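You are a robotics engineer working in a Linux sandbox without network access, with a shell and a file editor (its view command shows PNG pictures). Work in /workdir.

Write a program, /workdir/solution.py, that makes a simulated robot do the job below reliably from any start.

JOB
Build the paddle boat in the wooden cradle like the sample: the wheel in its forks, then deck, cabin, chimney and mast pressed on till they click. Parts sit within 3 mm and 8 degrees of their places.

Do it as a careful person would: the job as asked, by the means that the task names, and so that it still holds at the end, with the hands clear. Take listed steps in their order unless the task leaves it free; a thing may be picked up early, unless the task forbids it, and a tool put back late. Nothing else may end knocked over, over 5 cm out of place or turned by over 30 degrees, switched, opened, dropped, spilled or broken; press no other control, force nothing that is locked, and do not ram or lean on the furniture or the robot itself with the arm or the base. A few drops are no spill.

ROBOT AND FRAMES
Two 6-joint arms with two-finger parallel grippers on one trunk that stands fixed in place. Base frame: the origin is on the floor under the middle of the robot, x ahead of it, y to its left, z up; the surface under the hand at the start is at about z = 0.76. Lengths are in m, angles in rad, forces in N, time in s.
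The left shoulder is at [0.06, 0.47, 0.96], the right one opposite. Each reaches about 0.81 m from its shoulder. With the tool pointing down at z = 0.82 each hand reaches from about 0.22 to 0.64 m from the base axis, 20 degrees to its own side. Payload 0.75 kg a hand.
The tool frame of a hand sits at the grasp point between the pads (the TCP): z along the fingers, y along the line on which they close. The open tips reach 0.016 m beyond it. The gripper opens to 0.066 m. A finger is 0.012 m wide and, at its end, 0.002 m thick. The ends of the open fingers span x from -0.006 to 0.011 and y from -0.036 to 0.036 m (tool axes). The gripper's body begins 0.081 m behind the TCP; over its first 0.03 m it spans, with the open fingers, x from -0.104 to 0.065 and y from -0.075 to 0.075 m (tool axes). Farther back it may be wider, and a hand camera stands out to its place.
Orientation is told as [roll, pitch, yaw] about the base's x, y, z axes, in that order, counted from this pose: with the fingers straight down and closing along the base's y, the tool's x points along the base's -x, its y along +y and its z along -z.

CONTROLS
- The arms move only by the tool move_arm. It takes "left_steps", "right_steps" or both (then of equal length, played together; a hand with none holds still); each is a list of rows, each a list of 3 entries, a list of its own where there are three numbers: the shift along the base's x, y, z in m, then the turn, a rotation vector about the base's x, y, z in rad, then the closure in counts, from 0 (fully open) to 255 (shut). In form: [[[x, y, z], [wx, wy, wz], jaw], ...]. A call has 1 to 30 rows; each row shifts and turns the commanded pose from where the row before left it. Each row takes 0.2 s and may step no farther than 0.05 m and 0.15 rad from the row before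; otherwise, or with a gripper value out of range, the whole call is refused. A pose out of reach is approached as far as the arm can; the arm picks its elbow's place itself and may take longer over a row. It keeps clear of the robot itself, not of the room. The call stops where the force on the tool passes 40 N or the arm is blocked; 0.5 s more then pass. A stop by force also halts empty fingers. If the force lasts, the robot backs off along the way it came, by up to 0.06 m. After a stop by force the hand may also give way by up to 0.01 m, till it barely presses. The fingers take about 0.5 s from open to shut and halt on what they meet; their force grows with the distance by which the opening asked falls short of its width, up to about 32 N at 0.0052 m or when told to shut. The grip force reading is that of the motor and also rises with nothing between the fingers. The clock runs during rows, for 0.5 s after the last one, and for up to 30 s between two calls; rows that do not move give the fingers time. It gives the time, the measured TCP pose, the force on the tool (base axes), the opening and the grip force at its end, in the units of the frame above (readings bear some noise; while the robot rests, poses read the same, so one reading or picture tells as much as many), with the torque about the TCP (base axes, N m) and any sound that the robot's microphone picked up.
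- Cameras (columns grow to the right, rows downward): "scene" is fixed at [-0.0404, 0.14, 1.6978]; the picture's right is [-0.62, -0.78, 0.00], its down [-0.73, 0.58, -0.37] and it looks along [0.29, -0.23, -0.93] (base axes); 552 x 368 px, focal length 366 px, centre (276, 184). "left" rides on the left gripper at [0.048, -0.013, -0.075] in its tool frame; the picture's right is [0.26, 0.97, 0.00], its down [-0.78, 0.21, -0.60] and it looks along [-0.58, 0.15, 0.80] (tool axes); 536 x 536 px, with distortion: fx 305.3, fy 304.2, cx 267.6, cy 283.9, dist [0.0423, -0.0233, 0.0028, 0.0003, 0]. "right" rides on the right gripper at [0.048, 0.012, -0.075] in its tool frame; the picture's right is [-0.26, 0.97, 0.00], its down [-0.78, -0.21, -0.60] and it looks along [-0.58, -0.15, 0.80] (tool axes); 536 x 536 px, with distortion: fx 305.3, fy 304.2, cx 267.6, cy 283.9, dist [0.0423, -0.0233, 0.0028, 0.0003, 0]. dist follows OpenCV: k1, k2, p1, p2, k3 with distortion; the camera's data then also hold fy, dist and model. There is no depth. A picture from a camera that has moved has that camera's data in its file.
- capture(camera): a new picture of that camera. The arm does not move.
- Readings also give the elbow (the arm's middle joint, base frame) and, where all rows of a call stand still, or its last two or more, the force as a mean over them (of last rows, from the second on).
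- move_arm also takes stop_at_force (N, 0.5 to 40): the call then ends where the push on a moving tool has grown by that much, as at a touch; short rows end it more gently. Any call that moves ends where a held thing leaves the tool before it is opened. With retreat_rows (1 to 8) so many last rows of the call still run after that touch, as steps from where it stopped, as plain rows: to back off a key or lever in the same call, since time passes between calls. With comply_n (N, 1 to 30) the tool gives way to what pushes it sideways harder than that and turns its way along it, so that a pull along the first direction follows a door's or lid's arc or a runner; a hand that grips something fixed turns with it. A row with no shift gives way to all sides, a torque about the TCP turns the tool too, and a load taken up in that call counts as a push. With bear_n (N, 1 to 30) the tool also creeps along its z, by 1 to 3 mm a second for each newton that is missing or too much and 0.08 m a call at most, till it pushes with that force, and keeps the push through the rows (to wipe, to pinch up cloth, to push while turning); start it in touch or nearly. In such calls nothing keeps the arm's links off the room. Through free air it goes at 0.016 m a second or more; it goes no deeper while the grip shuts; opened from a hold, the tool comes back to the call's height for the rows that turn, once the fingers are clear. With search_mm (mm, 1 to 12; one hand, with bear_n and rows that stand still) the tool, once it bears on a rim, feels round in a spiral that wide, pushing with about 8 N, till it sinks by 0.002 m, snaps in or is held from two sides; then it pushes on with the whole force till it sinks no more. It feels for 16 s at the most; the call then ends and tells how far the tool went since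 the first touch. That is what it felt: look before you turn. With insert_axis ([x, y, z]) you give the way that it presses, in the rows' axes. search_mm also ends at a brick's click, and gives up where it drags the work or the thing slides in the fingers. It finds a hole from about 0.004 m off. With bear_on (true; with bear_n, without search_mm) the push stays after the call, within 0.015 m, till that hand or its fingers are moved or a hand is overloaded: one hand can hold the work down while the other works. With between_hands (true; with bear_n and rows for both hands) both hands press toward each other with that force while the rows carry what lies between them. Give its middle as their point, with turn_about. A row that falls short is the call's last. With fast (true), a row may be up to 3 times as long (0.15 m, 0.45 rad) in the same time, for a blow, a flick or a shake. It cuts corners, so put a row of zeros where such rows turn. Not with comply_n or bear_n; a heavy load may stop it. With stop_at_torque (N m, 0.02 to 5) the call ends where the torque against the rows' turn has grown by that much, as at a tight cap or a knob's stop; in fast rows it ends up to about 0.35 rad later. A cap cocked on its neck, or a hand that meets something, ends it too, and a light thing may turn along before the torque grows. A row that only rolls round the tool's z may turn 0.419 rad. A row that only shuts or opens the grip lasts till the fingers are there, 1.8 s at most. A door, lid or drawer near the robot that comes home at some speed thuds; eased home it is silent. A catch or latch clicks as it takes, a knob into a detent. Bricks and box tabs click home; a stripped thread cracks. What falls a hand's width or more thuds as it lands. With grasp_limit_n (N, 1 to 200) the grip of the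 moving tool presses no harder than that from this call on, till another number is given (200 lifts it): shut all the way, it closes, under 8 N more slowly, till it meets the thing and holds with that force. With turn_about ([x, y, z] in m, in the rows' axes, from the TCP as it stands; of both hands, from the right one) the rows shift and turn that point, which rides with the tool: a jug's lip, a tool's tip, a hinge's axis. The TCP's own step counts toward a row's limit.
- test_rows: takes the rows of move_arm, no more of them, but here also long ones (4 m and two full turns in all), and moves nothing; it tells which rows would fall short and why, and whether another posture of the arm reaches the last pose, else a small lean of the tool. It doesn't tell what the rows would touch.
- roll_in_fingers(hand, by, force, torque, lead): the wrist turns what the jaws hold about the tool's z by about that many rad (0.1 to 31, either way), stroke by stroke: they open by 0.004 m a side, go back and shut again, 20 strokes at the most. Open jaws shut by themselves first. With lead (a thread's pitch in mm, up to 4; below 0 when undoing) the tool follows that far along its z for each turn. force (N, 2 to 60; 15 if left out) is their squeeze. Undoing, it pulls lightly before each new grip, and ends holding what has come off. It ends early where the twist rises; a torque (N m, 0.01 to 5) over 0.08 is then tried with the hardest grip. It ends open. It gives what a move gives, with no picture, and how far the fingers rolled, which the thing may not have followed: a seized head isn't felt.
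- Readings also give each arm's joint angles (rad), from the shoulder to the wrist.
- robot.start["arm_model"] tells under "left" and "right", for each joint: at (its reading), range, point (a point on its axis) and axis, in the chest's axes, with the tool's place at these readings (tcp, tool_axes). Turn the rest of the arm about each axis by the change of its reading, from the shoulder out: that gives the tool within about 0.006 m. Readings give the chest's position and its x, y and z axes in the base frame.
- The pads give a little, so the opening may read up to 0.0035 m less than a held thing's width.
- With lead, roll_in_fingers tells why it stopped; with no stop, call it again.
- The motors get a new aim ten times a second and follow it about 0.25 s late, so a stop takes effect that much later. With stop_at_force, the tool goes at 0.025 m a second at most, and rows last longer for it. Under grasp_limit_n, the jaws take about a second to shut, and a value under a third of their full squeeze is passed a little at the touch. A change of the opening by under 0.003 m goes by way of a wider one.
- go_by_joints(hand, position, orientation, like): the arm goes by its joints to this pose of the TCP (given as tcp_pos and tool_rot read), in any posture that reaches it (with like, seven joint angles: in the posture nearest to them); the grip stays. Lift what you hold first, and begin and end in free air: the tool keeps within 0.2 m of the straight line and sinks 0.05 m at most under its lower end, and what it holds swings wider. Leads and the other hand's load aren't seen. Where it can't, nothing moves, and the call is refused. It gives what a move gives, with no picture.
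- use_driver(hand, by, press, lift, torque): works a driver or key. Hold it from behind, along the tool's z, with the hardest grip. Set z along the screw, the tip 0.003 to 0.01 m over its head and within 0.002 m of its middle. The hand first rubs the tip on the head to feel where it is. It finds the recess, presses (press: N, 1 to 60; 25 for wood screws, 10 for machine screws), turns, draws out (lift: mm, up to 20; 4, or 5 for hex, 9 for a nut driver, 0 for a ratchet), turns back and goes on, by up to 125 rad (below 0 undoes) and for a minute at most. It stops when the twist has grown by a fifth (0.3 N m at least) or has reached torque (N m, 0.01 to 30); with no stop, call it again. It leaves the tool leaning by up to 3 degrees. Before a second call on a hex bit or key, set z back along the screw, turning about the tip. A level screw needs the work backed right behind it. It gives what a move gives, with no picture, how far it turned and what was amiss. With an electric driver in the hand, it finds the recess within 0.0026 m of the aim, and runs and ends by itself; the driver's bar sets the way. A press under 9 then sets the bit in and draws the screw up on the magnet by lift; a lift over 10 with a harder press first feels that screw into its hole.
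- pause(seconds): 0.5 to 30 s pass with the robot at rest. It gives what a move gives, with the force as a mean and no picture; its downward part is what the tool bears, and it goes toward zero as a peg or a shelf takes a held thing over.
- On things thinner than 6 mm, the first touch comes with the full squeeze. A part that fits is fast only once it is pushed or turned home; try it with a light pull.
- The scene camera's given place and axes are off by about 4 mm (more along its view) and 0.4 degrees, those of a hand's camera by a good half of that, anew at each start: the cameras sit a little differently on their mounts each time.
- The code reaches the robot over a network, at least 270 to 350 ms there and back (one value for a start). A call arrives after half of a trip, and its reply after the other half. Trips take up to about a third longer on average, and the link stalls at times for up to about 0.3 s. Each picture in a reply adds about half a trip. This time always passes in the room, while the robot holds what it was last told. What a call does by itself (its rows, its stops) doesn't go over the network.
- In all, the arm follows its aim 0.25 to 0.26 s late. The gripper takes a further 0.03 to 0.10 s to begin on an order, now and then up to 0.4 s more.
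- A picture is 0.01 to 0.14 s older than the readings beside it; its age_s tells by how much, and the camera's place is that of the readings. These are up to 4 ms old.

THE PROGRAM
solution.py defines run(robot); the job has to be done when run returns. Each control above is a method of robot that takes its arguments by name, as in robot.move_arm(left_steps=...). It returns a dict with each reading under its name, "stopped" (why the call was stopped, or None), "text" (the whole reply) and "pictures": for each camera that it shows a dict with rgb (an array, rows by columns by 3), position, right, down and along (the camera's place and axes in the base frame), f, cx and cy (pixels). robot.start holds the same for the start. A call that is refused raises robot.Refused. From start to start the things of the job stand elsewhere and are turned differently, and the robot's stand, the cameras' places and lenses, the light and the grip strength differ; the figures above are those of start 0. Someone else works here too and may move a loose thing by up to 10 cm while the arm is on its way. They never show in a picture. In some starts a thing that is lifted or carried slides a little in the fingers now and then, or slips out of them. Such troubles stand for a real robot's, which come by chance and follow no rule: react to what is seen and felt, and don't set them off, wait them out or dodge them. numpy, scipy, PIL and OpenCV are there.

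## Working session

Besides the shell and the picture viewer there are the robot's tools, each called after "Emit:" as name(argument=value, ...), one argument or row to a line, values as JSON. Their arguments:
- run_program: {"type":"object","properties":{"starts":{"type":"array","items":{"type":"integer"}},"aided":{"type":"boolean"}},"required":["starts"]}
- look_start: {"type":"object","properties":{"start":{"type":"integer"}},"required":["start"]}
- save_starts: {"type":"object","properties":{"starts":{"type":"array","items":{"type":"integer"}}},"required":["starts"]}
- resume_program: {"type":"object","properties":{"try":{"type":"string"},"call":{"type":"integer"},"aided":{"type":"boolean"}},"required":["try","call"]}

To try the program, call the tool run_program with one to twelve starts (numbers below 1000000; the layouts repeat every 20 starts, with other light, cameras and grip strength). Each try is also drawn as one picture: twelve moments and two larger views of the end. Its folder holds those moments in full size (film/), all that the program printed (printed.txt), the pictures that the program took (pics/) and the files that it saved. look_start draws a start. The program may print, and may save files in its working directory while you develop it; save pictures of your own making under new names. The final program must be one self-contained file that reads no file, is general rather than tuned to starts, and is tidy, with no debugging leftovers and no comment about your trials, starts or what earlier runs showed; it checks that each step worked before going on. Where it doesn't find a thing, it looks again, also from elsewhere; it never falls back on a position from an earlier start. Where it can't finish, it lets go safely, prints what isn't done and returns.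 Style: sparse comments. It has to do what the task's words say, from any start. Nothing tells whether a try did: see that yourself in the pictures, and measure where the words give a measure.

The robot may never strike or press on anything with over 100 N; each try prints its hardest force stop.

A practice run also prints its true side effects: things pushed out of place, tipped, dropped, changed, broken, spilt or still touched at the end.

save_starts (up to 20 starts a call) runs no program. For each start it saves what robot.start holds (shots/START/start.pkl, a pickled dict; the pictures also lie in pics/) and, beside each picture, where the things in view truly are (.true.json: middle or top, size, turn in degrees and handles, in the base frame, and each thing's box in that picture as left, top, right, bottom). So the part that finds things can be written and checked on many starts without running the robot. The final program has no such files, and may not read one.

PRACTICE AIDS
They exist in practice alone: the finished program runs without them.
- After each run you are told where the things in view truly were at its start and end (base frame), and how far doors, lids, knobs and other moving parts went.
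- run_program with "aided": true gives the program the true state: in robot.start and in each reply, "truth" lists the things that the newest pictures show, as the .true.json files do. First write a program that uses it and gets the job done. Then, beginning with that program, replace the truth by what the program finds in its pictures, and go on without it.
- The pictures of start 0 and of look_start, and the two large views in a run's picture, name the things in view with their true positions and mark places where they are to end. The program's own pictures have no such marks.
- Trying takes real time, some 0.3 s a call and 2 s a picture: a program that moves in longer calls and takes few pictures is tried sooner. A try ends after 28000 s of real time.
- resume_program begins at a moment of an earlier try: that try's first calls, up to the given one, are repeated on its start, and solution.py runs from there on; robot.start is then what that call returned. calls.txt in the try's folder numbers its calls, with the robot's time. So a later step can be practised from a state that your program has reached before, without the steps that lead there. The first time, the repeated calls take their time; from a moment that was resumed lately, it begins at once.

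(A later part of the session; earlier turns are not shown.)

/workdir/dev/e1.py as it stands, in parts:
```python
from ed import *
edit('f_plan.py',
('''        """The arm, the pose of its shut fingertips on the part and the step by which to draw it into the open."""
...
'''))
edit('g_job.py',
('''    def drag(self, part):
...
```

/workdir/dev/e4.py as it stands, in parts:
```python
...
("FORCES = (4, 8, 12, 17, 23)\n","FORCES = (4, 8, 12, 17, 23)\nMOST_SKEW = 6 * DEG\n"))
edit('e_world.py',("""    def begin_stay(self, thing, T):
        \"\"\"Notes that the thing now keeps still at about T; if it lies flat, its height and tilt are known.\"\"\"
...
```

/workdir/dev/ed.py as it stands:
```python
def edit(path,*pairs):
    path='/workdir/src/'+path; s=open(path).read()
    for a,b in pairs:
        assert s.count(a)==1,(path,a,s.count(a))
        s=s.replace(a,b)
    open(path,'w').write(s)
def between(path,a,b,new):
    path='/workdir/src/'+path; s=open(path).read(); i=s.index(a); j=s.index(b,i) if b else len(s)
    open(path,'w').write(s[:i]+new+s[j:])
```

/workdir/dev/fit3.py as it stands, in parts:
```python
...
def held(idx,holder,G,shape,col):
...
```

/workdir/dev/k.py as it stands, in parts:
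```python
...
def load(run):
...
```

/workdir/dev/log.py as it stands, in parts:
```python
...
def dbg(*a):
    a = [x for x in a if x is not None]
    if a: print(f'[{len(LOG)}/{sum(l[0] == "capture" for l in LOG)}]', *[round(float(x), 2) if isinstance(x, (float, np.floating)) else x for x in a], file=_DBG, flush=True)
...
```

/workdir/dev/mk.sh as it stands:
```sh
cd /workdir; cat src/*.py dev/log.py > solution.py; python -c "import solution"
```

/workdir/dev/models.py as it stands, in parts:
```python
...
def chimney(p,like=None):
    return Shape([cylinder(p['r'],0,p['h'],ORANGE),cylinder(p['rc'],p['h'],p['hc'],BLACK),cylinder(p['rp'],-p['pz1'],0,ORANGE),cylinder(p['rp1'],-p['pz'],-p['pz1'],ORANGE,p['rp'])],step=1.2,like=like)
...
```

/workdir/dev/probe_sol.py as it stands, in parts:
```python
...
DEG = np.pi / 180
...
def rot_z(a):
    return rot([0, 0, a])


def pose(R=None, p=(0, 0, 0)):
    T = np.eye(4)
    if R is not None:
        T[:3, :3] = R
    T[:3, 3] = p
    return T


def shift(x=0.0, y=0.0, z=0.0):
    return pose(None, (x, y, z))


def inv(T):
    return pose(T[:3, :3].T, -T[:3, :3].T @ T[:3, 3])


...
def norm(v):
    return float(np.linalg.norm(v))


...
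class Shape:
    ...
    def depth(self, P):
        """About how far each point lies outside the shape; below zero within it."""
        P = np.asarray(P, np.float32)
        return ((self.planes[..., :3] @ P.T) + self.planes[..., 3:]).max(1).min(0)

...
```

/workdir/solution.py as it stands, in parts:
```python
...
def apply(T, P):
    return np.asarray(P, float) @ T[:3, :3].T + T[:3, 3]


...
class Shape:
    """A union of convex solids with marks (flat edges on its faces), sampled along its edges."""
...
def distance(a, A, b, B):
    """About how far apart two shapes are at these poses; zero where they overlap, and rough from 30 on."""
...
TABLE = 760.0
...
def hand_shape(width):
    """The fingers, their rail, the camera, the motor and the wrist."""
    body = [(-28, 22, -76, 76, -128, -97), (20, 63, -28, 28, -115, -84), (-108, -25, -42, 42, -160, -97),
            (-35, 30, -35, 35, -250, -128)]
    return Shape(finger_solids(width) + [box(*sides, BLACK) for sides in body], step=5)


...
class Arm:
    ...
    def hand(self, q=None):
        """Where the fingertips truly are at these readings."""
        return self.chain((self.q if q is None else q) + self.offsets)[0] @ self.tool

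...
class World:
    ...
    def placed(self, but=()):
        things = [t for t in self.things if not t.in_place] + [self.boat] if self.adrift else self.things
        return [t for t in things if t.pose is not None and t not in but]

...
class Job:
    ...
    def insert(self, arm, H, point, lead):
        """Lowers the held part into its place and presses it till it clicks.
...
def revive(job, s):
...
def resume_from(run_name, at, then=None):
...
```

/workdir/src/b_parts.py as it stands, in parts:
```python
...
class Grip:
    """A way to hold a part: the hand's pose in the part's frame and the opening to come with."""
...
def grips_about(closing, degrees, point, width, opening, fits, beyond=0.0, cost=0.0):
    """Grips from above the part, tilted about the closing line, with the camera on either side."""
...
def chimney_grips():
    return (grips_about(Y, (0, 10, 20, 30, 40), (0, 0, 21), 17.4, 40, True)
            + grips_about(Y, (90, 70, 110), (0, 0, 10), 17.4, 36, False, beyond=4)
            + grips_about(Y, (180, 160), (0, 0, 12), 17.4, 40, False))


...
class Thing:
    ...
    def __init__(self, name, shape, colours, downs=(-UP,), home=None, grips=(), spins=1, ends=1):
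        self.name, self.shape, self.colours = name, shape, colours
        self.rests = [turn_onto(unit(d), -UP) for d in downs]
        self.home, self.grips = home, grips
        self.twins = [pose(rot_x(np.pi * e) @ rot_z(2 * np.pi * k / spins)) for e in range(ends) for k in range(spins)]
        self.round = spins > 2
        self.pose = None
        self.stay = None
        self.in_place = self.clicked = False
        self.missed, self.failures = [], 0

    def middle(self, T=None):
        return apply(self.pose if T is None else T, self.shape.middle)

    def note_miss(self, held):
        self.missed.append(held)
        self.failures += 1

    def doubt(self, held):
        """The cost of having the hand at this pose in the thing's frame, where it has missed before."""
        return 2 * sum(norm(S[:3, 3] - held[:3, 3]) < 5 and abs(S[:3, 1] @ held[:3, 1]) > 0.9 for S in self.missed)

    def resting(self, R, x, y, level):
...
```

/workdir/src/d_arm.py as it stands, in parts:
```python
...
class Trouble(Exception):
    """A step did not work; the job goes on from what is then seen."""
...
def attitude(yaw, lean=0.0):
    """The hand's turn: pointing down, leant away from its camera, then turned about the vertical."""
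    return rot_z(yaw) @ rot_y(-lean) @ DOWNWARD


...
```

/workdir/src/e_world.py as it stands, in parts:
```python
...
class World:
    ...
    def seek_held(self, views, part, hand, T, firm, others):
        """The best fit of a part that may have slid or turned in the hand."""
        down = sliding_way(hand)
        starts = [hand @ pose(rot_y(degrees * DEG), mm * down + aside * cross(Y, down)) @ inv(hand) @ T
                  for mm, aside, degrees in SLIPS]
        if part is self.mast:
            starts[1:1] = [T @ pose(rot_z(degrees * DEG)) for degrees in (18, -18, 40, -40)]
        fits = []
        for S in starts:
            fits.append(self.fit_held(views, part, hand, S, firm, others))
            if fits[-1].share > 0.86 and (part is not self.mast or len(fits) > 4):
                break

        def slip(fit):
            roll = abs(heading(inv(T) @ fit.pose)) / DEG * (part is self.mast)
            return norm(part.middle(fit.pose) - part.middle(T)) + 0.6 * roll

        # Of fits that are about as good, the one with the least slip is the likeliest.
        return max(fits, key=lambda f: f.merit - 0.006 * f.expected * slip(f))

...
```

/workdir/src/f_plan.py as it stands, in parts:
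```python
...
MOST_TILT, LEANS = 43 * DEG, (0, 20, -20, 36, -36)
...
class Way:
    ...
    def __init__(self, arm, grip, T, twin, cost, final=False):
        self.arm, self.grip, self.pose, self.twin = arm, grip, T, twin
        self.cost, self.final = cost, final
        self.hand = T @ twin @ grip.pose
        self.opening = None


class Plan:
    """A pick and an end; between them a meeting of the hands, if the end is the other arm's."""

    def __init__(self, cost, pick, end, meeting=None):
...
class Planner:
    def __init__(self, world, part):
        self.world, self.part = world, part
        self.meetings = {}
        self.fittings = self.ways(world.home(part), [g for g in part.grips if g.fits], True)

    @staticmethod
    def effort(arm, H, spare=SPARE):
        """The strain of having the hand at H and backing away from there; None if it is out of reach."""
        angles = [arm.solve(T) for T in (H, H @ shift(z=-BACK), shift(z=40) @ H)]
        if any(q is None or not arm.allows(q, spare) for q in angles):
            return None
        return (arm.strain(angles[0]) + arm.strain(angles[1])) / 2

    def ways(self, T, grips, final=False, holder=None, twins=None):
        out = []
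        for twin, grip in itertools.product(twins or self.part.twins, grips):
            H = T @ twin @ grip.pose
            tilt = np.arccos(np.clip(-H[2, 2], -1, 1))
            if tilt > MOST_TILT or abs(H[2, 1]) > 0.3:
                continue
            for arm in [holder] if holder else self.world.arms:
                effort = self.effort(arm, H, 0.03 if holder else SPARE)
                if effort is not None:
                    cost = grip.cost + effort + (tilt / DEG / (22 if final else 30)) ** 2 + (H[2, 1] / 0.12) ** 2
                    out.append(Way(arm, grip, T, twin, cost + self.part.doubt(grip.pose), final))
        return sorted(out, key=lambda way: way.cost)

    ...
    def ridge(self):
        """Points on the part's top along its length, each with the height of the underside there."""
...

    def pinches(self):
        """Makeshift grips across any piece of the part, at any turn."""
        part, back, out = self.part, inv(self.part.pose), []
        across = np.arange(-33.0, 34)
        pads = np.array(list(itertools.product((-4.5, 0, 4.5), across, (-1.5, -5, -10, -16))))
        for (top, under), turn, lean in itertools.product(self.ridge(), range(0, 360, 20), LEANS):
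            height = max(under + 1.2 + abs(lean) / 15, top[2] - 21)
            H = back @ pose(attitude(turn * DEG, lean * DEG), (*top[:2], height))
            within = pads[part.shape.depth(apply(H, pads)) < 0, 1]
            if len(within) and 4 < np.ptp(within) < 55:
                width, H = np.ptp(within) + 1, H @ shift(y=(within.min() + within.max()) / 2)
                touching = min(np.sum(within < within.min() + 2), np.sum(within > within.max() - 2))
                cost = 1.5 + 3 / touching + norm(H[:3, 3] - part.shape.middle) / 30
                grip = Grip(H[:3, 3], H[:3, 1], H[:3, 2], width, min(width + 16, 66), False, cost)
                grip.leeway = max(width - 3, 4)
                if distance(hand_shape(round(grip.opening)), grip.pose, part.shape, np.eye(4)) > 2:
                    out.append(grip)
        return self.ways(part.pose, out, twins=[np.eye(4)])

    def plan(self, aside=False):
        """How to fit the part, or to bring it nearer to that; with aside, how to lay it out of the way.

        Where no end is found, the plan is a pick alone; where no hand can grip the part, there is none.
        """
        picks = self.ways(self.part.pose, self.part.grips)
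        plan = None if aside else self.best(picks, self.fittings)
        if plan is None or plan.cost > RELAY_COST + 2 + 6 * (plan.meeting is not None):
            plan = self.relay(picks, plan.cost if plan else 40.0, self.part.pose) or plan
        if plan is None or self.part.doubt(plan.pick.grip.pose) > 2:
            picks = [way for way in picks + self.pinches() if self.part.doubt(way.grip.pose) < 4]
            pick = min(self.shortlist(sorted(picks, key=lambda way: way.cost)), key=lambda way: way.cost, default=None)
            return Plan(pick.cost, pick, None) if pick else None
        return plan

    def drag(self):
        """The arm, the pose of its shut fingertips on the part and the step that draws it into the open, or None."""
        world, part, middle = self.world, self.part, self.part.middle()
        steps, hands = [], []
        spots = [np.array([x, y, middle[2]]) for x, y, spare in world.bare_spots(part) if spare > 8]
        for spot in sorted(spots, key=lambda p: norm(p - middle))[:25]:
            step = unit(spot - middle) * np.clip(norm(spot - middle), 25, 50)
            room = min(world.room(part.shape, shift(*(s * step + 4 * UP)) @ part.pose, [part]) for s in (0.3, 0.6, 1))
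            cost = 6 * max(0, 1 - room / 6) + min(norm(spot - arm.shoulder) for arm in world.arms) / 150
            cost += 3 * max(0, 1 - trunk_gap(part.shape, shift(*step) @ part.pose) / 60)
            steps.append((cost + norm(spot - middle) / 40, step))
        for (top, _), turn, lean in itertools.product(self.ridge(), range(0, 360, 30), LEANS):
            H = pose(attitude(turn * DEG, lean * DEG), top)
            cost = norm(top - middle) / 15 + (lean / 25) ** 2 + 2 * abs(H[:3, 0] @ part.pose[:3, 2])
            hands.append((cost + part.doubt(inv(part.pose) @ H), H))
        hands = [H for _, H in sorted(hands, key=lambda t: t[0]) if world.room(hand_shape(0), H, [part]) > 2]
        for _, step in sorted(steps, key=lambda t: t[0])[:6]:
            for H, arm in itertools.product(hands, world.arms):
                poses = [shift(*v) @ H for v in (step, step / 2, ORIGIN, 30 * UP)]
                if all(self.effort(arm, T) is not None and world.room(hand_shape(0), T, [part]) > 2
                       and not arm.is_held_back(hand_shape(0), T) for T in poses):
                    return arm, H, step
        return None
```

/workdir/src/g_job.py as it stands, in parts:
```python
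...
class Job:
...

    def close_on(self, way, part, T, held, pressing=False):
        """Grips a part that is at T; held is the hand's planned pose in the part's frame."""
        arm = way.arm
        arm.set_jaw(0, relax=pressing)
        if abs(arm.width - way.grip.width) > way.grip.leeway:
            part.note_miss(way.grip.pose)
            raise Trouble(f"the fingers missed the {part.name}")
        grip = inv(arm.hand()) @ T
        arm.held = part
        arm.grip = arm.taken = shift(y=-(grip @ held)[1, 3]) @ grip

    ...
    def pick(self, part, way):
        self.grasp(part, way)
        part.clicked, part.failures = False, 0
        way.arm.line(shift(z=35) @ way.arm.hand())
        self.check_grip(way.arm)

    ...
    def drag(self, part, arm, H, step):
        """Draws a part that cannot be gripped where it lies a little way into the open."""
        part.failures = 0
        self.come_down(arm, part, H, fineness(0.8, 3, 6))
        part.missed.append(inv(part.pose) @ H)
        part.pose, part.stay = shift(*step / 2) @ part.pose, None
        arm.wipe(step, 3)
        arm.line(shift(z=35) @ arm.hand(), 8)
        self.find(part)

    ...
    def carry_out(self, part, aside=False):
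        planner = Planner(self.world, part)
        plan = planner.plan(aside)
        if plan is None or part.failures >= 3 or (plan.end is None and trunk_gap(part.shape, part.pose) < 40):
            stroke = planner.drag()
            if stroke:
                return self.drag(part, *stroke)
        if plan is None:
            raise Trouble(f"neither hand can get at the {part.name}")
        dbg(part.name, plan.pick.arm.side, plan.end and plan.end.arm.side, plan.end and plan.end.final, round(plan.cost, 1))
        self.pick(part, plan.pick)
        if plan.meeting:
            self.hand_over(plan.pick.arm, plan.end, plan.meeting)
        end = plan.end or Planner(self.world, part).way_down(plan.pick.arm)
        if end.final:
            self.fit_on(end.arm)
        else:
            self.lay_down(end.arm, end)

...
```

View /workdir/pics/z.png

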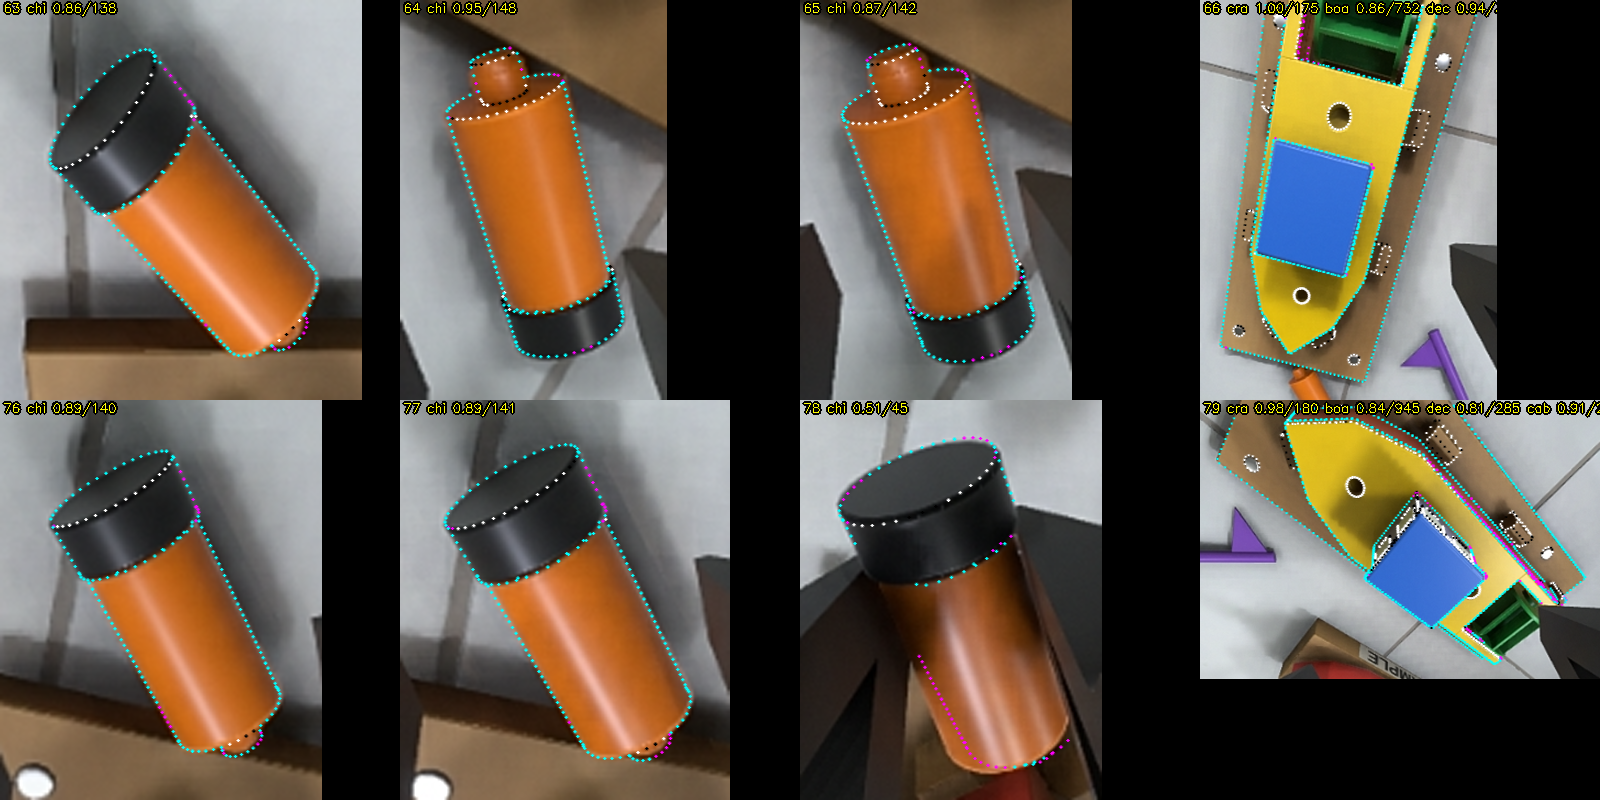

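```bash
cd /workdir/dev; cat > t25.py <<'EOF'
import sys, pickle; sys.path.insert(0,'/workdir')
from solution import *
import solution as S
run=sys.argv[1]; at=int(sys.argv[2])
L=pickle.load(open(f'/workdir/runs/{run}/log.pkl','rb'))
class R:
    start=L['start']; Refused=Exception
job=Job(R()); W=job.world
s=next(x for x in L['notes'] if x['kind']=='trouble' and x['at']==at)
revive(job,s)
for k in range(at-6,at+1):
    name,a,r=L['log'][k-1]
    if name!='move_arm': continue
    job.link.reading=r
    for arm in job.arms:
        if arm.side+'_steps' in a:
            H=arm.hand(); hs=hand_shape(round(arm.width))
            print(k,arm.side,np.round(H[:3,3],1),'z',np.round(H[:3,2],2),'x',np.round(H[:3,0],2),'w',round(arm.width,1),r[arm.side+'_force'],np.round(arm.q,2),'aim-q',np.round(arm.aim-arm.q,3), r['stopped'])
            print('    ',[(t.name,round(distance(hs,H,t.shape,t.pose),1)) for t in W.placed() if distance(hs,H,t.shape,t.pose)<25], 'low',round(apply(H,hs.corners)[:,2].min()-TABLE,1),'elbow',r[arm.side+'_elbow'])
            for i,so in enumerate(hs.solids):
                C=apply(H,Shape([so]).corners); j=C[:,2].argmin()
                if k==at: print('      solid',i,'lowest',np.round(C[j]))
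print(W.chimney.pose and None if False else np.round(W.chimney.pose,2))
EOF
python t25.py 053_start6029 186; ls ../runs/053_start6029/pics | sed -n 125,140p
```

```text
181 right [ 344.2 -145.   793.4] z [-0.02 -0.06 -1.  ] x [-0.66  0.75 -0.03] w 24.2 [1.4, 2.0, 4.0] [ 0.88  0.54  1.68 -0.11  1.    1.77] aim-q [-0.    0.03  0.02 -0.   -0.09 -0.01] None
     [('cradle', 16.4), ('hull', 15.8), ('deck', 12.2), ('chimney', 15.1)] low 32.5 elbow [0.1918, -0.3115, 1.1842]
1102_right.json
1102_right.png
1104_right.json
1104_right.png
1106_right.json
1106_right.png
1108_right.json
1108_right.png
1114_right.json
1114_right.png
1116_right.json
1116_right.png
111_left.json
111_left.png
1124_right.json
1124_right.pngTraceback (most recent call last):
  File "/workdir/dev/t25.py", line 21, in <module>
    C=apply(H,Shape([so]).corners); j=C[:,2].argmin()
              ~~~~~^^^^^^
  File "/workdir/solution.py", line 228, in __init__
    share = np.concatenate([(np.arange(c) + 0.5) / c for c in counts])[:, None]
            ~~~~~~~~~~~~~~^^^^^^^^^^^^^^^^^^^^^^^^^^^^^^^^^^^^^^^^^^^^
ValueError: need at least one array to concatenate
```

```bash
cd /workdir/dev; sed -i '/for i,so in enumerate/,+2d' t25.py; python t25.py 053_start6029 186; python t25.py 053_start6029 202; sed -n 175,250p ../src/a_geom.py
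```

```text
181 right [ 344.2 -145.   793.4] z [-0.02 -0.06 -1.  ] x [-0.66  0.75 -0.03] w 24.2 [1.4, 2.0, 4.0] [ 0.88  0.54  1.68 -0.11  1.    1.77] aim-q [-0.    0.03  0.02 -0.   -0.09 -0.01] None
     [('cradle', 16.4), ('hull', 15.8), ('deck', 12.2), ('chimney', 15.1)] low 32.5 elbow [0.1918, -0.3115, 1.1842]
183 right [ 344.5 -146.6  773.9] z [-0.01 -0.04 -1.  ] x [-0.68  0.74 -0.03] w 24.2 [1.8, 2.2, 4.1] [ 0.88  0.57  1.71 -0.1   0.93  1.75] aim-q [ 0.    0.01 -0.01 -0.   -0.01  0.01] None
     [('cradle', 1.9), ('hull', 15.1), ('deck', 10.7), ('cabin', 19.8), ('chimney', 4.0)] low 13.3 elbow [0.1979, -0.3055, 1.183]
184 right [ 345.2 -146.2  773.5] z [-0.   -0.04 -1.  ] x [-0.67  0.74 -0.03] w 24.2 [-4.3, -5.2, -0.8] [ 0.88  0.57  1.71 -0.11  0.92  1.76] aim-q [-0.    0.01 -0.01 -0.   -0.01  0.  ] None
     [('cradle', 2.1), ('hull', 14.9), ('deck', 11.2), ('cabin', 19.4), ('chimney', 3.1)] low 13.0 elbow [0.1957, -0.3089, 1.1808]
185 right [ 347.1 -144.   774. ] z [ 0.   -0.03 -1.  ] x [-0.67  0.74 -0.03] w 24.2 [-2.0, -3.2, 0.2] [ 0.88  0.57  1.71 -0.11  0.91  1.76] aim-q [ 0.    0.01 -0.   -0.    0.    0.  ] None
     [('cradle', 1.9), ('hull', 15.2), ('deck', 10.8), ('cabin', 20.3), ('chimney', 0.8)] low 13.6 elbow [0.1957, -0.3089, 1.1808]
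186 right [ 347.2 -144.9  772.6] z [ 0.   -0.03 -1.  ] x [-0.67  0.74 -0.03] w 23.5 [-6.7, -7.4, 13.4] [ 0.87  0.57  1.71 -0.11  0.92  1.75] aim-q [ 0.  0. -0. -0. -0.  0.] None
     [('cradle', 0.9), ('hull', 14.9), ('deck', 12.0), ('cabin', 18.7), ('chimney', 0.6)] low 12.1 elbow [0.1996, -0.3087, 1.1791]
[[  -0.01    0.74    0.67  337.63]
 [  -0.04    0.67   -0.74 -139.22]
 [  -1.     -0.04    0.03  769.27]
 [   0.      0.      0.      1.  ]]
196 right [ 345.4 -143.6  820.2] z [-0.01 -0.05 -1.  ] x [-0.67  0.74 -0.03] w 24.0 [-8.6, -9.9, 1.1] [ 0.88  0.49  1.67 -0.11  1.06  1.76] aim-q [-0.01  0.08  0.06  0.   -0.17  0.01] None
     [('hull', 19.6), ('deck', 24.1)] low 59.5 elbow [0.1839, -0.3223, 1.1967]
198 right [ 344.7 -145.6  793.9] z [-0.01 -0.04 -1.  ] x [-0.65  0.76 -0.02] w 24.0 [1.6, 2.2, 3.6] [ 0.87  0.53  1.7  -0.1   0.98  1.77] aim-q [ 0.    0.04  0.02 -0.01 -0.09 -0.  ] None
     [('cradle', 17.5), ('hull', 16.4), ('deck', 12.9), ('chimney', 15.2)] low 33.3 elbow [0.1894, -0.3147, 1.189]
200 right [ 344.5 -147.   774.9] z [ 0.01 -0.03 -1.  ] x [-0.66  0.75 -0.03] w 24.0 [2.5, 2.0, 5.2] [ 0.88  0.56  1.73 -0.11  0.9   1.76] aim-q [-0.    0.01 -0.01  0.01 -0.02  0.  ] None
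     [('cradle', 2.7), ('hull', 15.2), ('deck', 11.3), ('cabin', 20.9), ('chimney', 3.6)] low 14.5 elbow [0.1943, -0.3081, 1.1829]
201 right [ 347.2 -143.6  774.9] z [ 0.02 -0.02 -1.  ] x [-0.66  0.75 -0.02] w 24.0 [-0.4, 0.7, -0.8] [ 0.87  0.56  1.73 -0.1   0.89  1.77] aim-q [-0.    0.01 -0.    0.   -0.   -0.  ] None
     [('cradle', 3.0), ('hull', 14.8), ('deck', 11.0), ('cabin', 21.8), ('chimney', 1.0)] low 14.7 elbow [0.1943, -0.3081, 1.1829]
202 right [ 347.4 -144.1  772.4] z [ 0.01 -0.01 -1.  ] x [-0.66  0.75 -0.02] w 23.2 [-6.9, -7.4, 11.5] [ 0.87  0.56  1.73 -0.1   0.88  1.76] aim-q [ 0.  0. -0. -0.  0.  0.] None
     [('cradle', 0.6), ('hull', 15.0), ('deck', 12.1), ('cabin', 19.6), ('chimney', 0.0)] low 12.3 elbow [0.1966, -0.3099, 1.1817]
[[   0.      0.75    0.66  337.98]
 [  -0.03    0.66   -0.75 -138.74]
 [  -1.     -0.02    0.03  769.59]
 [   0.      0.      0.      1.  ]]


def inset(outline, d):
    along = unit(np.roll(outline, -1, 0) - outline)
    after = np.c_[-along[:, 1], along[:, 0]]
    before = np.roll(after, 1, 0)
    return outline + d * (after + before) / (1 + (after * before).sum(1))[:, None]


def box(x0, x1, y0, y1, z0, z1, colour):
    return prism(rectangle(x0, x1, y0, y1), z0, z1, colour)


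def circle(r, x=0.0, y=0.0, n=24):
    a = np.arange(n) * 2 * np.pi / n
    return np.c_[x + r * np.cos(a), y + r * np.sin(a)]


def ring_edges(r, z, x=0.0, y=0.0, n=24):
    return loop_edges(at_height(circle(r / np.cos(np.pi / n), x, y, n), z))


def cylinder(r, z0, z1, colour, r1=None):
    r1 = r if r1 is None else r1
    n = 32 if r > 12 else 20
    corners = np.r_[at_height(circle(r, n=16), z0), at_height(circle(r1, n=16), z1)]
    out = Solid(corners, colour, np.r_[ring_edges(r, z0, n=n), ring_edges(r1, z1, n=n)])
    out.cone = (np.eye(4), r, z0, r1, z1)
    return out


def blank(solid):
    """The solid without edges: it hides what is behind it, but is not sought in pictures."""
    return Solid(solid.corners, solid.colour)


class Shape:
    """A union of convex solids with marks (flat edges on its faces), sampled along its edges."""

    def __init__(self, solids, marks=(), step=2.0):
        self.solids, self.marks, self.step = list(solids), list(marks), step
        most = max(len(s.planes) for s in self.solids)
        self.planes = np.array([np.r_[s.planes, np.repeat(s.planes[:1], most - len(s.planes), 0)]
                                for s in self.solids], np.float32)
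        self.corners = np.concatenate([s.corners for s in self.solids])
        self.low, self.high = self.corners.min(0), self.corners.max(0)
        self.middle = (self.low + self.high) / 2
        self.radius = float(np.linalg.norm(self.corners - self.middle, axis=1).max())
        groups = [(s.edges, s.colour) for s in self.solids] + self.marks
        edges = np.concatenate([e for e, _ in groups])
        length = np.linalg.norm(edges[:, 1] - edges[:, 0], axis=1)
        counts = np.maximum(1, np.round(length / step)).astype(int)
        index = np.repeat(np.arange(len(edges)), counts)
        share = np.concatenate([(np.arange(c) + 0.5) / c for c in counts])[:, None]
        points = edges[index, 0] * (1 - share) + edges[index, 1] * share
        along = unit(edges[index, 1] - edges[index, 0])
        colour = np.concatenate([[c] * len(e) for e, c in groups])[index]
        owner = np.repeat(np.arange(len(groups)), [len(e) for e, _ in groups])[index]
        filled = self.filled(points, along)
        keep = (owner >= len(self.solids)) | (filled < 0.47) | ((filled > 0.6) & (filled < 0.9))
        bulge, bevel = np.zeros_like(points), np.zeros(len(points))
        for k, s in enumerate(self.solids):
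            own = (owner == k) & (filled < 0.47)
            bulge[own], bevel[own] = s.bulges(points[own]), s.bevel
        self.points, self.along, self.colour, self.bulge, self.bevel = (
            a[keep] for a in (points, along, colour, bulge, bevel))
        self.cones = [s for s in self.solids if s.cone]
        self.cone_counts = [max(1, int(abs(s.cone[4] - s.cone[2]) / step * 1.3)) for s in self.cones]
        spots = np.concatenate([self.corners] + [self.samples(eye)[0] for eye in 1000 * np.eye(3)])
        self.spots = spots[np.unique(np.round(spots / 4), axis=0, return_index=True)[1]]

    def depth(self, P):
        """About how far each point lies outside the shape; below zero within it."""
        P = np.asarray(P, np.float32)
        return ((self.planes[..., :3] @ P.T) + self.planes[..., 3:]).max(1).min(0)
```

```bash
cd /workdir/dev; cat > e2.py <<'EOF'
from ed import *
edit('b_parts.py',
('''    def note_miss(self, held):
        self.missed.append(held)
        self.failures += 1

    def doubt(self, held):
        """The cost of having the hand at this pose in the thing's frame, where it has missed before."""
        return 2 * sum(norm(S[:3, 3] - held[:3, 3]) < 5 and abs(S[:3, 1] @ held[:3, 1]) > 0.9 for S in self.missed)
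''','''    def note_try(self, held, T):
        self.tried.append((held, self.middle(T)))

    def doubt(self, held, T):
        """The cost of a hand's pose in the thing's frame that was tried in vain, above all with the thing at T."""
        return sum(2 if norm(place - self.middle(T)) < 15 else 0.2 for S, place in self.tried
                   if norm(S[:3, 3] - held[:3, 3]) < 5 and abs(S[:3, 1] @ held[:3, 1]) > 0.9)
'''),
('self.missed, self.failures = [], 0','self.tried, self.misses = [], 0'),
('''    return (grips_about(Y, (0, 10, 20, 30, 40), (0, 0, 21), 17.4, 40, True)
            + grips_about(Y, (90, 70, 110), (0, 0, 10), 17.4, 36, False, beyond=4)
            + grips_about(Y, (180, 160), (0, 0, 12), 17.4, 40, False))
''','''    out = grips_about(Y, (0, 10, 20, 30, 40), (0, 0, 21), 17.4, 40, True)
    for z, cost in ((10, 0), (22, 0.4)):
        out += grips_about(Y, (90, 70, 110), (0, 0, z), 17.4, 36, False, beyond=4, cost=cost)
    return out + grips_about(Y, (180, 160), (0, 0, 12), 17.4, 40, False)
'''))
edit('f_plan.py',
('cost + self.part.doubt(grip.pose), final)','cost + self.part.doubt(grip.pose, T), final)'),
('''        self.opening = None

''','''        self.opening = None

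    def doubt(self, part):
        return part.doubt(self.grip.pose, self.pose)

'''),
('''        if plan is None or self.part.doubt(plan.pick.grip.pose) > 2:
            picks = [way for way in picks + self.pinches() if self.part.doubt(way.grip.pose) < 4]
''','''        if plan is None or plan.pick.doubt(self.part) > 3:
            picks = [way for way in picks + self.pinches() if way.doubt(self.part) < 4]
'''),
('part.doubt(inv(part.pose) @ H), H))','part.doubt(inv(part.pose) @ H, part.pose), H))'))
between('f_plan.py','    def pinches(self):','    def plan(self, aside','''    def pinches_at(self, top, under):
        """Makeshift grips across the part at a point of its ridge, at any turn."""
        part, back, out = self.part, inv(self.part.pose), []
        lie = np.arctan2(*part.pose[1::-1, (part.shape.high - part.shape.low).argmax()])
        pads = np.array(list(itertools.product((-4.5, 0, 4.5), np.arange(-33.0, 34), (-1.5, -5, -10, -16))))
        for turn, lean in itertools.product(range(0, 360, 18), LEANS):
            height = max(under + 1.2 + abs(lean) / 15, top[2] - 21)
            H = back @ pose(attitude(lie + turn * DEG, lean * DEG), (*top[:2], height))
            within = pads[part.shape.depth(apply(H, pads)) < 0, 1]
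            if len(within) and 4 < np.ptp(within) < 55:
                width, H = np.ptp(within) + 1, H @ shift(y=(within.min() + within.max()) / 2)
                touching = min(np.sum(within < within.min() + 2), np.sum(within > within.max() - 2))
                cost = 1.5 + 3 / touching + norm(H[:3, 3] - part.shape.middle) / 30
                grip = Grip(H[:3, 3], H[:3, 1], H[:3, 2], width, min(width + 16, 66), False, cost)
                grip.leeway = max(width - 3, 4)
                if distance(hand_shape(round(grip.opening)), grip.pose, part.shape, np.eye(4)) > 2:
                    out.append(grip)
        for grip in out:
            grip.cost += min(grip.width - min(g.width for g in out), 6) / 3
        return out

    def pinches(self):
        grips = [grip for point in self.ridge() for grip in self.pinches_at(*point)]
        return self.ways(self.part.pose, grips, twins=[np.eye(4)])

''')
edit('g_job.py',
('''    def close_on(self, way''','''    @staticmethod
    def missed(part, way, why):
        part.note_try(way.grip.pose, way.pose)
        part.misses += 1
        return Trouble(why)

    def close_on(self, way'''),
('''            part.note_miss(way.grip.pose)
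            raise Trouble(f"the fingers missed the {part.name}")''','''            raise self.missed(part, way, f"the fingers missed the {part.name}")'''),
('''            part.note_miss(way.grip.pose)
            raise Trouble(f"something keeps the fingers from the {part.name}")''','''            raise self.missed(part, way, f"something keeps the fingers from the {part.name}")'''),
('part.clicked, part.failures = False, 0','part.clicked, part.misses = False, 0'),
('        part.failures = 0\n','        part.misses = 0\n'),
('part.failures >= 3','part.misses >= 3'),
('part.missed.append(inv(part.pose) @ H)','part.note_try(inv(part.pose) @ H, part.pose)'))
edit('e_world.py',
('''        if part is self.mast:
            starts[1:1]''','''        starts += [hand @ pose(rot_z(degrees * DEG)) @ inv(hand) @ T for degrees in (12, -12)]
        if part is self.mast:
            starts[1:1]'''))
EOF
python e2.py; sh mk.sh; grep -n "missed\|failures" ../src/*.py; cat t6.py
```

```text
../src/g_job.py:123:    def missed(part, way, why):
../src/g_job.py:133:            raise self.missed(part, way, f"the fingers missed the {part.name}")
../src/g_job.py:156:            raise self.missed(part, way, f"something keeps the fingers from the {part.name}")
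from k import *
class R:
    def __init__(s,n): s.start=start(n)
def true_world(n):
    r=R(n); link=Link(r); arms=[Arm(link,s) for s in('left','right')]; W=World(link,arms); T=truth(n); v=View(r.start['pictures']['scene'])
    b=np.array(T['boat']['centre'])*1000; Rz=rot_z(-np.pi/2)
    W.sample.pose=W.sample.resting(Rz,b[0],b[1],TABLE); W.cradle.pose=pose(Rz,(b[0]-130,b[1]-63.5,770)); W.rack.pose=pose(Rz,(b[0]-80,b[1]-302,773.6))
    W.locate_roughly(W.rack,[v]) or setattr(W.rack,'pose',pose(Rz,(b[0]-80,b[1]-302,773.6)))
    for p in W.parts:
        if p.name not in T: W.locate_roughly(p,[v]); continue
        t=T[p.name]; c=np.array(t['centre'])*1000
        R0=p.rests[1 if p is W.chimney and t['tilt']>45 else 0]
        if p in(W.mast,W.wheel):
            cs=W.candidates(v,p,c,50)
            Rr=cs[0][1][:3,:3] if cs and p is W.wheel else rot_z(heading(cs[0][1]@inv(pose(R0))) if cs else 0)@R0
        else: Rr=rot_z(t['yaw']*DEG)@R0
        p.pose=p.resting(Rr,c[0],c[1],t['foot_top_z'][0]*1000 if p is not W.mast else (770 if c[2]>771 else 760))
    W.note_table([v]); W.table[:]=np.maximum(W.table,0)
    return W
def say(w): return f"{w.arm.side[0]}{np.degrees(np.arccos(-w.hand[2,2])):.0f}/{w.arm.solve(w.hand)[2]:.1f}"
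if __name__=='__main__':
  for n in eval(sys.argv[1]):
    W=true_world(n); out=[]; t0=time.time()
    def do(p,aside=False):
        for k in range(3):
            try: pl=Planner(W,p).plan(aside)
            except Trouble as e: out.append(p.name[:2]+' FAIL'); break
            if pl is None or pl.end is None: out.append(p.name[:2]+(' NONE' if pl is None else ' PICK '+say(pl.pick))); break
            out.append(f"{p.name[:2]} {say(pl.pick)}{'~' if pl.meeting else '>'}{say(pl.end)}{'' if pl.end.final else '_'}({pl.cost:.1f})")
            p.pose=pl.end.pose
            if aside: return
            if pl.end.final: break
        p.pose=W.home(p); p.in_place=True
    for p in W.parts[1:]:
        if p.pose is not None and W.on_cradle(p): do(p,True)
    for p in W.parts:
        if p.pose is not None: do(p)
    print(n,np.round(W.cradle.pose[:2,3]),' '.join(out),f'{time.time()-t0:.0f}s',flush=True)
```

```bash
cd /workdir/dev; (python t6.py "range(0,10)" > /tmp/a1.txt &  python t6.py "range(10,20)" > /tmp/a2.txt; wait); cat /tmp/a1.txt /tmp/a2.txt
```

```text
0 [322. -38.] ma r22/1.3>r22/1.2_(2.9) hu l10/1.9>l10/1.2(1.3) wh l8/1.7~r10/1.2(6.6) de r0/2.3>r0/1.4(1.0) ca r0/1.7>r0/1.4(0.3) ch r10/2.2>r10/1.4(0.4) ma l2/1.8~r0/1.5(5.7) 15s
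1 [422.  62.] ma l22/1.2>l22/1.5_(4.1) hu l10/2.2>l10/1.3(0.6) wh l8/1.2~r0/1.5_(6.3) wh l30/1.2>l0/1.4(1.2) de r20/2.0>r20/0.9(4.3) ca r30/1.3>r30/1.0(3.6) ch r40/1.0>r40/1.0(8.6) ma l2/1.2~r20/1.0(8.2) 21s
2 [422.  62.] hu l10/2.2>l10/1.3(0.5) wh PICK l8/1.6 de r20/2.1>r20/0.9(4.5) ca r20/1.4>r20/0.8(4.5) ch l30/1.1>l30/1.6(3.4) ma r2/1.4~l20/1.2(7.6) 4s
3 [372.  12.] ch l0/1.3>l0/1.5_(0.1) hu l10/1.9>l10/1.3(0.9) wh l0/1.8>l0/1.3(0.0) de r10/2.2>r10/1.1(2.4) ca r10/1.9>r10/1.1(1.6) ch l10/1.7>l10/1.3(0.3) ma r6/0.9~l20/1.1(9.6) 16s
4 [372. 112.] ma l2/1.3>l2/2.1_(1.2) hu l0/2.3>l0/1.5(0.0) wh PICK l8/1.8 de PICK r10/1.4 ca l20/1.2>l20/1.7(1.9) ch l30/0.9>l30/1.9(4.6) ma l2/2.1~r30/1.2(7.4) 12s
5 [322. -38.] ma r2/1.5>r2/1.3_(0.1) hu l10/1.9>l10/1.1(0.7) wh l8/1.3~r10/1.2(6.7) de r0/2.4>r0/1.3(0.5) ca r0/2.1>r0/1.4(0.0) ch r10/1.4>r10/1.4(0.3) ma r2/1.3~l20/1.0(7.7) 9s
6 [372. -38.] ma r2/1.6>r2/1.1_(1.9) hu l20/2.2>l20/1.2(2.4) wh l8/1.1~r20/1.2(7.8) de r0/2.2>r0/1.1(0.5) ca r10/1.0>r10/1.3(1.4) ch r10/1.6>r10/1.2(0.6) ma l2/1.2~r0/1.3(5.9) 8s
7 [372. 112.] hu l0/1.8>l0/1.5(0.0) wh PICK l8/1.9 de l20/0.9>l20/1.8(3.2) ca l10/1.1>l10/1.6(1.0) ch l20/1.2>l20/1.8(1.5) ma PICK rnan/1.6 15s
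8 [322.  12.] hu l0/1.5>l0/1.3(1.0) wh l0/1.6>l0/1.5(0.0) de r10/2.3>r10/1.3(1.0) ca r10/1.3>r10/1.3(0.4) ch r10/1.1>r10/1.1(1.2) ma r2/1.6~l20/1.3(6.7) 1s
9 [322. -38.] ma r2/1.5>r2/1.3_(0.1) hu l10/1.8>l10/1.2(1.3) wh l8/1.6~r10/1.2(6.7) de r0/2.3>r0/1.3(0.1) ca r0/1.8>r0/1.4(0.0) ch r1/1.8~l10/1.3(11.4) ma r2/1.3~l20/1.0(7.7) 9s
10 [372.  62.] hu l0/2.3>l0/1.3(0.2) wh l8/1.9~r30/0.8(10.0) de r20/1.2>r20/1.0(3.3) ca l10/1.3>l10/1.4(0.6) ch l0/1.4>l0/1.4(0.0) ma l6/1.5~r20/1.2(8.2) 4s
11 [372. 112.] ma l22/2.0>l22/1.1_(2.3) hu l0/1.6>l0/1.6(0.5) wh l0/1.8>l0/1.7(0.0) de l20/1.0>l20/1.8(2.8) ca r40/1.0>r40/1.7_(5.6) ca l10/1.1>l10/1.6(1.1) ch l0/1.5>l0/1.6(0.0) ma r2/1.0~l10/1.4(6.6) 17s
12 [372.  12.] hu l10/2.2>l10/1.2(0.5) wh l8/1.3~r30/1.2(8.4) de r10/2.1>r10/1.1(1.4) ca r10/2.0>r10/1.1(1.5) ch r20/1.7>r20/1.1(2.2) ma r2/1.4~l20/1.1(7.1) 2s
13 [372.  12.] hu l10/2.2>l10/1.2(1.4) wh l8/1.6~r30/1.2(8.6) de r10/2.1>r10/1.1(1.4) ca r20/1.3>r20/1.2(1.9) ch l10/1.3>l10/1.3(0.3) ma r2/1.6~l20/1.1(8.6) 2s
14 [422. 162.] ca l0/1.7>l0/1.8_(0.0) hu l0/2.1>l0/1.5(0.0) wh l0/1.6>l0/1.7(0.0) de l20/1.1>l20/1.7(2.4) ca l0/1.8>l0/1.5(0.0) ch l10/1.1>l10/1.7(0.9) ma r23/1.0~l20/1.6(9.2) 3s
15 [322.  12.] ma l2/1.1>l2/1.9_(5.0) hu l0/2.3>l0/1.2(0.3) wh l8/1.8~r20/1.1(7.4) de r10/2.3>r10/1.3(0.9) ca r10/1.8>r10/1.2(0.9) ch l10/1.3>l10/1.5(0.3) ma l2/2.0~r0/1.3(5.5) 12s
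16 [372. 112.] hu l0/2.1>l0/1.5(0.3) wh PICK l8/1.7 de l20/1.1>l20/1.8(2.1) ca l20/1.0>l20/1.7(2.5) ch l0/1.3>l0/1.6(0.0) ma r2/1.5~l10/1.4(5.7) 4s
17 [422.  62.] ch l0/1.3>l0/1.4_(0.1) ma r22/1.0>r22/1.0_(3.8) hu l10/2.0>l10/1.3(0.4) wh PICK l8/1.3 de r20/1.3>r20/0.9(4.4) ca r20/1.0>r20/0.8(5.0) ch l10/1.6>l10/1.3(0.3) ma r23/1.1~l20/1.2(9.4) 15s
18 [322.  62.] ma l2/1.1>l2/2.0_(0.7) hu l0/2.1>l0/1.5(0.7) wh l8/2.0~r30/1.0(8.9) de r10/2.2>r10/1.1(2.2) ca r10/1.6>r10/1.0(1.3) ch l20/1.0>l20/1.8(2.1) ma l2/2.0~r10/1.2(6.0) 13s
19 [422. 112.] ma l2/1.3>l2/1.9_(0.1) hu l0/2.2>l0/1.3(0.2) wh l0/1.7>l0/1.5(0.0) de l20/0.9>l20/1.7(4.1) ca l30/0.9>l30/1.7(4.4) ch l30/1.1>l30/1.8(3.4) ma l2/1.9~r30/0.9(9.0) 5s/workdir/dev/t6.py:20: RuntimeWarning: invalid value encountered in arccos
  def say(w): return f"{w.arm.side[0]}{np.degrees(np.arccos(-w.hand[2,2])):.0f}/{w.arm.solve(w.hand)[2]:.1f}"
```

```bash
cd /workdir; cat keep/src048/*.py dev/log.py > solution.py; cd dev; python t6.py "[4,7,9]" 2>/dev/null; sh mk.sh; grep -h " deck \| mast " ../runs/04[234]_start*/dbg.txt | grep -v "sits\|review\|!!" | awk 'NF==4' | head; cat t19.py
```

```text
4 [372. 112.] ma l2/1.3>l2/2.1_(1.2) hu l0/2.3>l0/1.5(0.0) wh PICK l8/1.8 de PICK r10/1.4 ca l20/1.2>l20/1.7(1.9) ch l30/0.9>l30/1.9(4.6) ma l2/2.1~r30/1.2(7.4) 10s
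7 [372. 112.] hu l0/1.8>l0/1.5(0.0) wh PICK l8/1.9 de l20/0.9>l20/1.8(3.2) ca l10/1.1>l10/1.6(1.0) ch l20/1.2>l20/1.8(1.5) ma PICK rnan/1.6 15s
9 [322. -38.] ma r2/1.5>r2/1.3_(0.1) hu l10/1.8>l10/1.2(1.3) wh l8/1.6~r10/1.2(6.7) de r0/2.3>r0/1.3(0.1) ca r0/1.8>r0/1.4(0.0) ch r1/1.8~l10/1.3(11.4) ma r2/1.3~l20/1.0(7.7) 9s
[40/17] mast right 3.1
[43/19] mast left 0.2
[60/23] mast right 3.4
[70/25] mast right 3.4
[60/23] mast right 3.4
[68/25] mast right 3.5
[45/19] mast left 0.3
[42/19] mast left 0.5
[65/25] mast right 1.0
[43/19] mast left 0.1
from st import *
for d in sorted(glob.glob('/workdir/runs/'+sys.argv[1]+'*')):
    if not os.path.exists(d+'/log.pkl'): continue
    L=pickle.load(open(d+'/log.pkl','rb'))
    for s in L['notes']:
        if s['kind']=='trouble':
            st=[x.strip().split('\n') for x in s['stack']]
            print(os.path.basename(d),s['at'],s['n'],s['why'],[a[0].split(' in ')[-1] for a in st[:-2]], st[-3][1].strip()[:90] if len(st[-3])>1 else '')
```

```bash
cd /workdir; sh dev/mk.sh; cat >> solution.py <<'EOF'

resume_from('053_start6029', 174)
EOF
python -c "import solution"
```

```text
(no output)
```

Emit:
resume_program(
  try="053_start6029",
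  call=174,
)

```text
start 6029: the program ran to its end; ended at 670 s after 115 calls; force stops 0; side effects: none; picture: runs/054_start6029/film.png
truly, at the start (base frame, m): red hull middle [0.374, 0.258, 0.774], turned 154.0 degrees; green paddle wheel middle [0.353, 0.109, 0.779], turned -86.0 degrees; yellow deck middle [0.265, -0.251, 0.766], turned -90.0 degrees; blue cabin middle [0.391, -0.205, 0.778], turned 46.0 degrees; orange chimney middle [0.342, -0.154, 0.769], turned -140.0 degrees; purple mast middle [0.322, -0.081, 0.774], turned 162.0 degrees; glued sample boat middle [0.452, 0.026, 0.817], turned -90.0 degrees; marker pen middle [0.505, 0.05, 0.769], turned -78.0 degrees; kitchen scale tare button middle [0.469, -0.305, 0.779], slid to -0.0 (shut 0.0, open 0.002); olive towel middle [0.645, 0.149, 0.781]; kitchen scale middle [0.555, -0.25, 0.769], turned -90.0 degrees
truly, at the end (base frame, m): red hull middle [0.325, -0.035, 0.784], turned -90.0 degrees; green paddle wheel middle [0.326, 0.029, 0.791], turned -91.0 degrees; yellow deck middle [0.325, -0.035, 0.798], turned -90.0 degrees; blue cabin middle [0.325, -0.045, 0.816], turned 90.0 degrees; orange chimney middle [0.325, -0.009, 0.82], turned 37.0 degrees; purple mast middle [0.325, -0.073, 0.831], turned 91.0 degrees; kitchen scale tare button middle [0.469, -0.305, 0.779], slid to -0.0 (shut 0.0, open 0.002); kitchen scale middle [0.555, -0.25, 0.769], turned -90.0 degrees
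truly, parts that move: kitchen scale tare button slides from 0 (shut) to 2 (open) mm: -0 at the start, -0 to -0 on the way, -0 at the end; sealer timer turns from -120 (shut) to 120 (open) degrees: -51.4 at the start, -51.4 to -51.4 on the way, -51.4 at the end; sealer arm turns from -20 (shut) to 0 (open) degrees: -20 at the start, -20 to -20 on the way, -20 at the end
The boat is built.
calls 115 pictures 32 real 207 cpu 32
```

```bash
cd /workdir; cut -c1-150 runs/054_start6029/dbg.txt | head -60
```

```text
[4/2] chimney right left True 10.8
[14/4]   at grip 1 [-0.2  0.8 -0.4 -0.2  0.1  0.3]
[22/7]   other hand sees [ 1.8 -0.3  0.   0.4  0.5  0.1] 0.86 89
[22/7]   depth 0.89 [0.  0.2 0.3]
[24/8]   other hand sees [ 0.2  0.9  1.  -0.5  0.3 -0.3] 0.83 88
[24/8]   depth 0.92 [-0.1 -0.9 -1.2]
[25/8]   taker at [ 0.1 -0.2 -0.2 -0.1  0.2  0.2]
[35/11]   watched [  2.8   0.2   0.7  -2.5   1.  -11.4] 0.85
[35/11]   look 15.72
[46/13]   watched [ 0.2  0.2  0.2 -0.2  0.7  0.1] 0.91
[46/13]   look 1.27
[47/13]   heard snap
[47/13]   down [-1.2  0.1 -0. ] [-6.7, 13.4, 5.1] 4
[54/15]   seat [ 0.8 -0.2  0.3 -0.4  0.1  0.1] 0.85 916
[54/15]   chimney sits [  0.1   0.1   0.2  -0.    0.3 -78.2] 0.91 snaps 3 pops 0
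[59/17] mast right left True 7.6
[70/19]   at grip 4 [ 0.   1.6  0.3 -0.1  0.1 -0.1]
[77/22]   other hand sees [-0.7 -2.4  0.6 -5.5 -5.7 -3.2] 0.91 110
[77/22]   depth 0.79 [0.4 1.3 0.7]
[79/23]   other hand sees [-0.4 -0.  -0.1 -0.  -0.5  0.3] 0.98 116
[79/23]   depth 0.75 [0.1 0.2 0.1]
[80/23]   taker at [-2.1  0.4 -2.3  0.2  0.6  0. ]
[89/26]   watched [-0.6  0.2  1.7 -0.2  0.3  0.9] 0.94
[89/26]   look 14.96
[100/28]   watched [-0.2  0.1  0.3  0.   0.2  0.2] 0.91
[100/28]   look 0.67
[101/28]   down [ 0.2 -0.6  1.7] [-2.6, 3.8, 2.5] 4
[102/28]   down [-0.3  0.2  1.2] [-3.0, 3.2, 0.9] 8
[103/28]   heard snap
[103/28]   down [-0.4  1.1 -0.4] [5.9, -11.8, 7.5] 12
[109/30]   seat [-1.   0.2  0.3 -0.   0.1 -0.1] 0.93 729
[109/30]   mast sits [-0.1 -0.  -0.  -0.   0.1  1.9] 0.98 snaps 4 pops 0
[114/32]   seat [-1.1  0.9 -0.4 -0.2 -0.  -0.2] 0.81 1119
[114/32]   review deck 0.83 356
[114/32]   review cabin 0.7 274
[114/32]   review chimney 0.74 240
[114/32]   review mast 0.77 325
```

```bash
cd /workdir; cat >> dev/log.py <<'EOF'
def inject(p, most=9):
    """False alarms in the program's own checks, to exercise the recovery paths."""
    import os, zlib
    st = dict(n=0, rng=None, again=None)
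    def hit(kind, job, w=1.0):
        if st['rng'] is None:
            st['rng'] = np.random.default_rng(zlib.crc32(job.link.robot.start['pictures']['scene']['rgb'].tobytes()) + int(_time.time()) // 3600)
        chance = 0.6 if st['again'] == kind else p * w
        if st['n'] < most and st['rng'].random() < chance:
            st['n'] += 1; st['again'] = kind; dbg('## inject', kind); return True
        if st['again'] == kind: st['again'] = None
        return False
    _close, _check, _confirm, _inspect = Job.close_on, Job.check_grip, Job.confirm, Job.inspect
    def close_on(self, way, part, T, held, pressing=False):
        if hit('miss ' + part.name, self, 1.5):
            raise self.missed(part, way, f'(injected) something keeps the fingers from the {part.name}')
        return _close(self, way, part, T, held, pressing)
    def check_grip(self, arm, views=None):
        if hit('grip ' + arm.held.name, self, 0.25): raise Trouble(f'(injected) the {arm.held.name} is not in the fingers as it was')
        return _check(self, arm, views)
    def inspect(self, part):
        return not hit('inspect ' + part.name, self, 0.3) and _inspect(self, part)
    Job.close_on, Job.check_grip, Job.inspect = close_on, check_grip, inspect
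EOF
sh dev/mk.sh; printf '\ninject(0.16)\n' >> solution.py; python -c "import solution"
```

```text
(no output)
```

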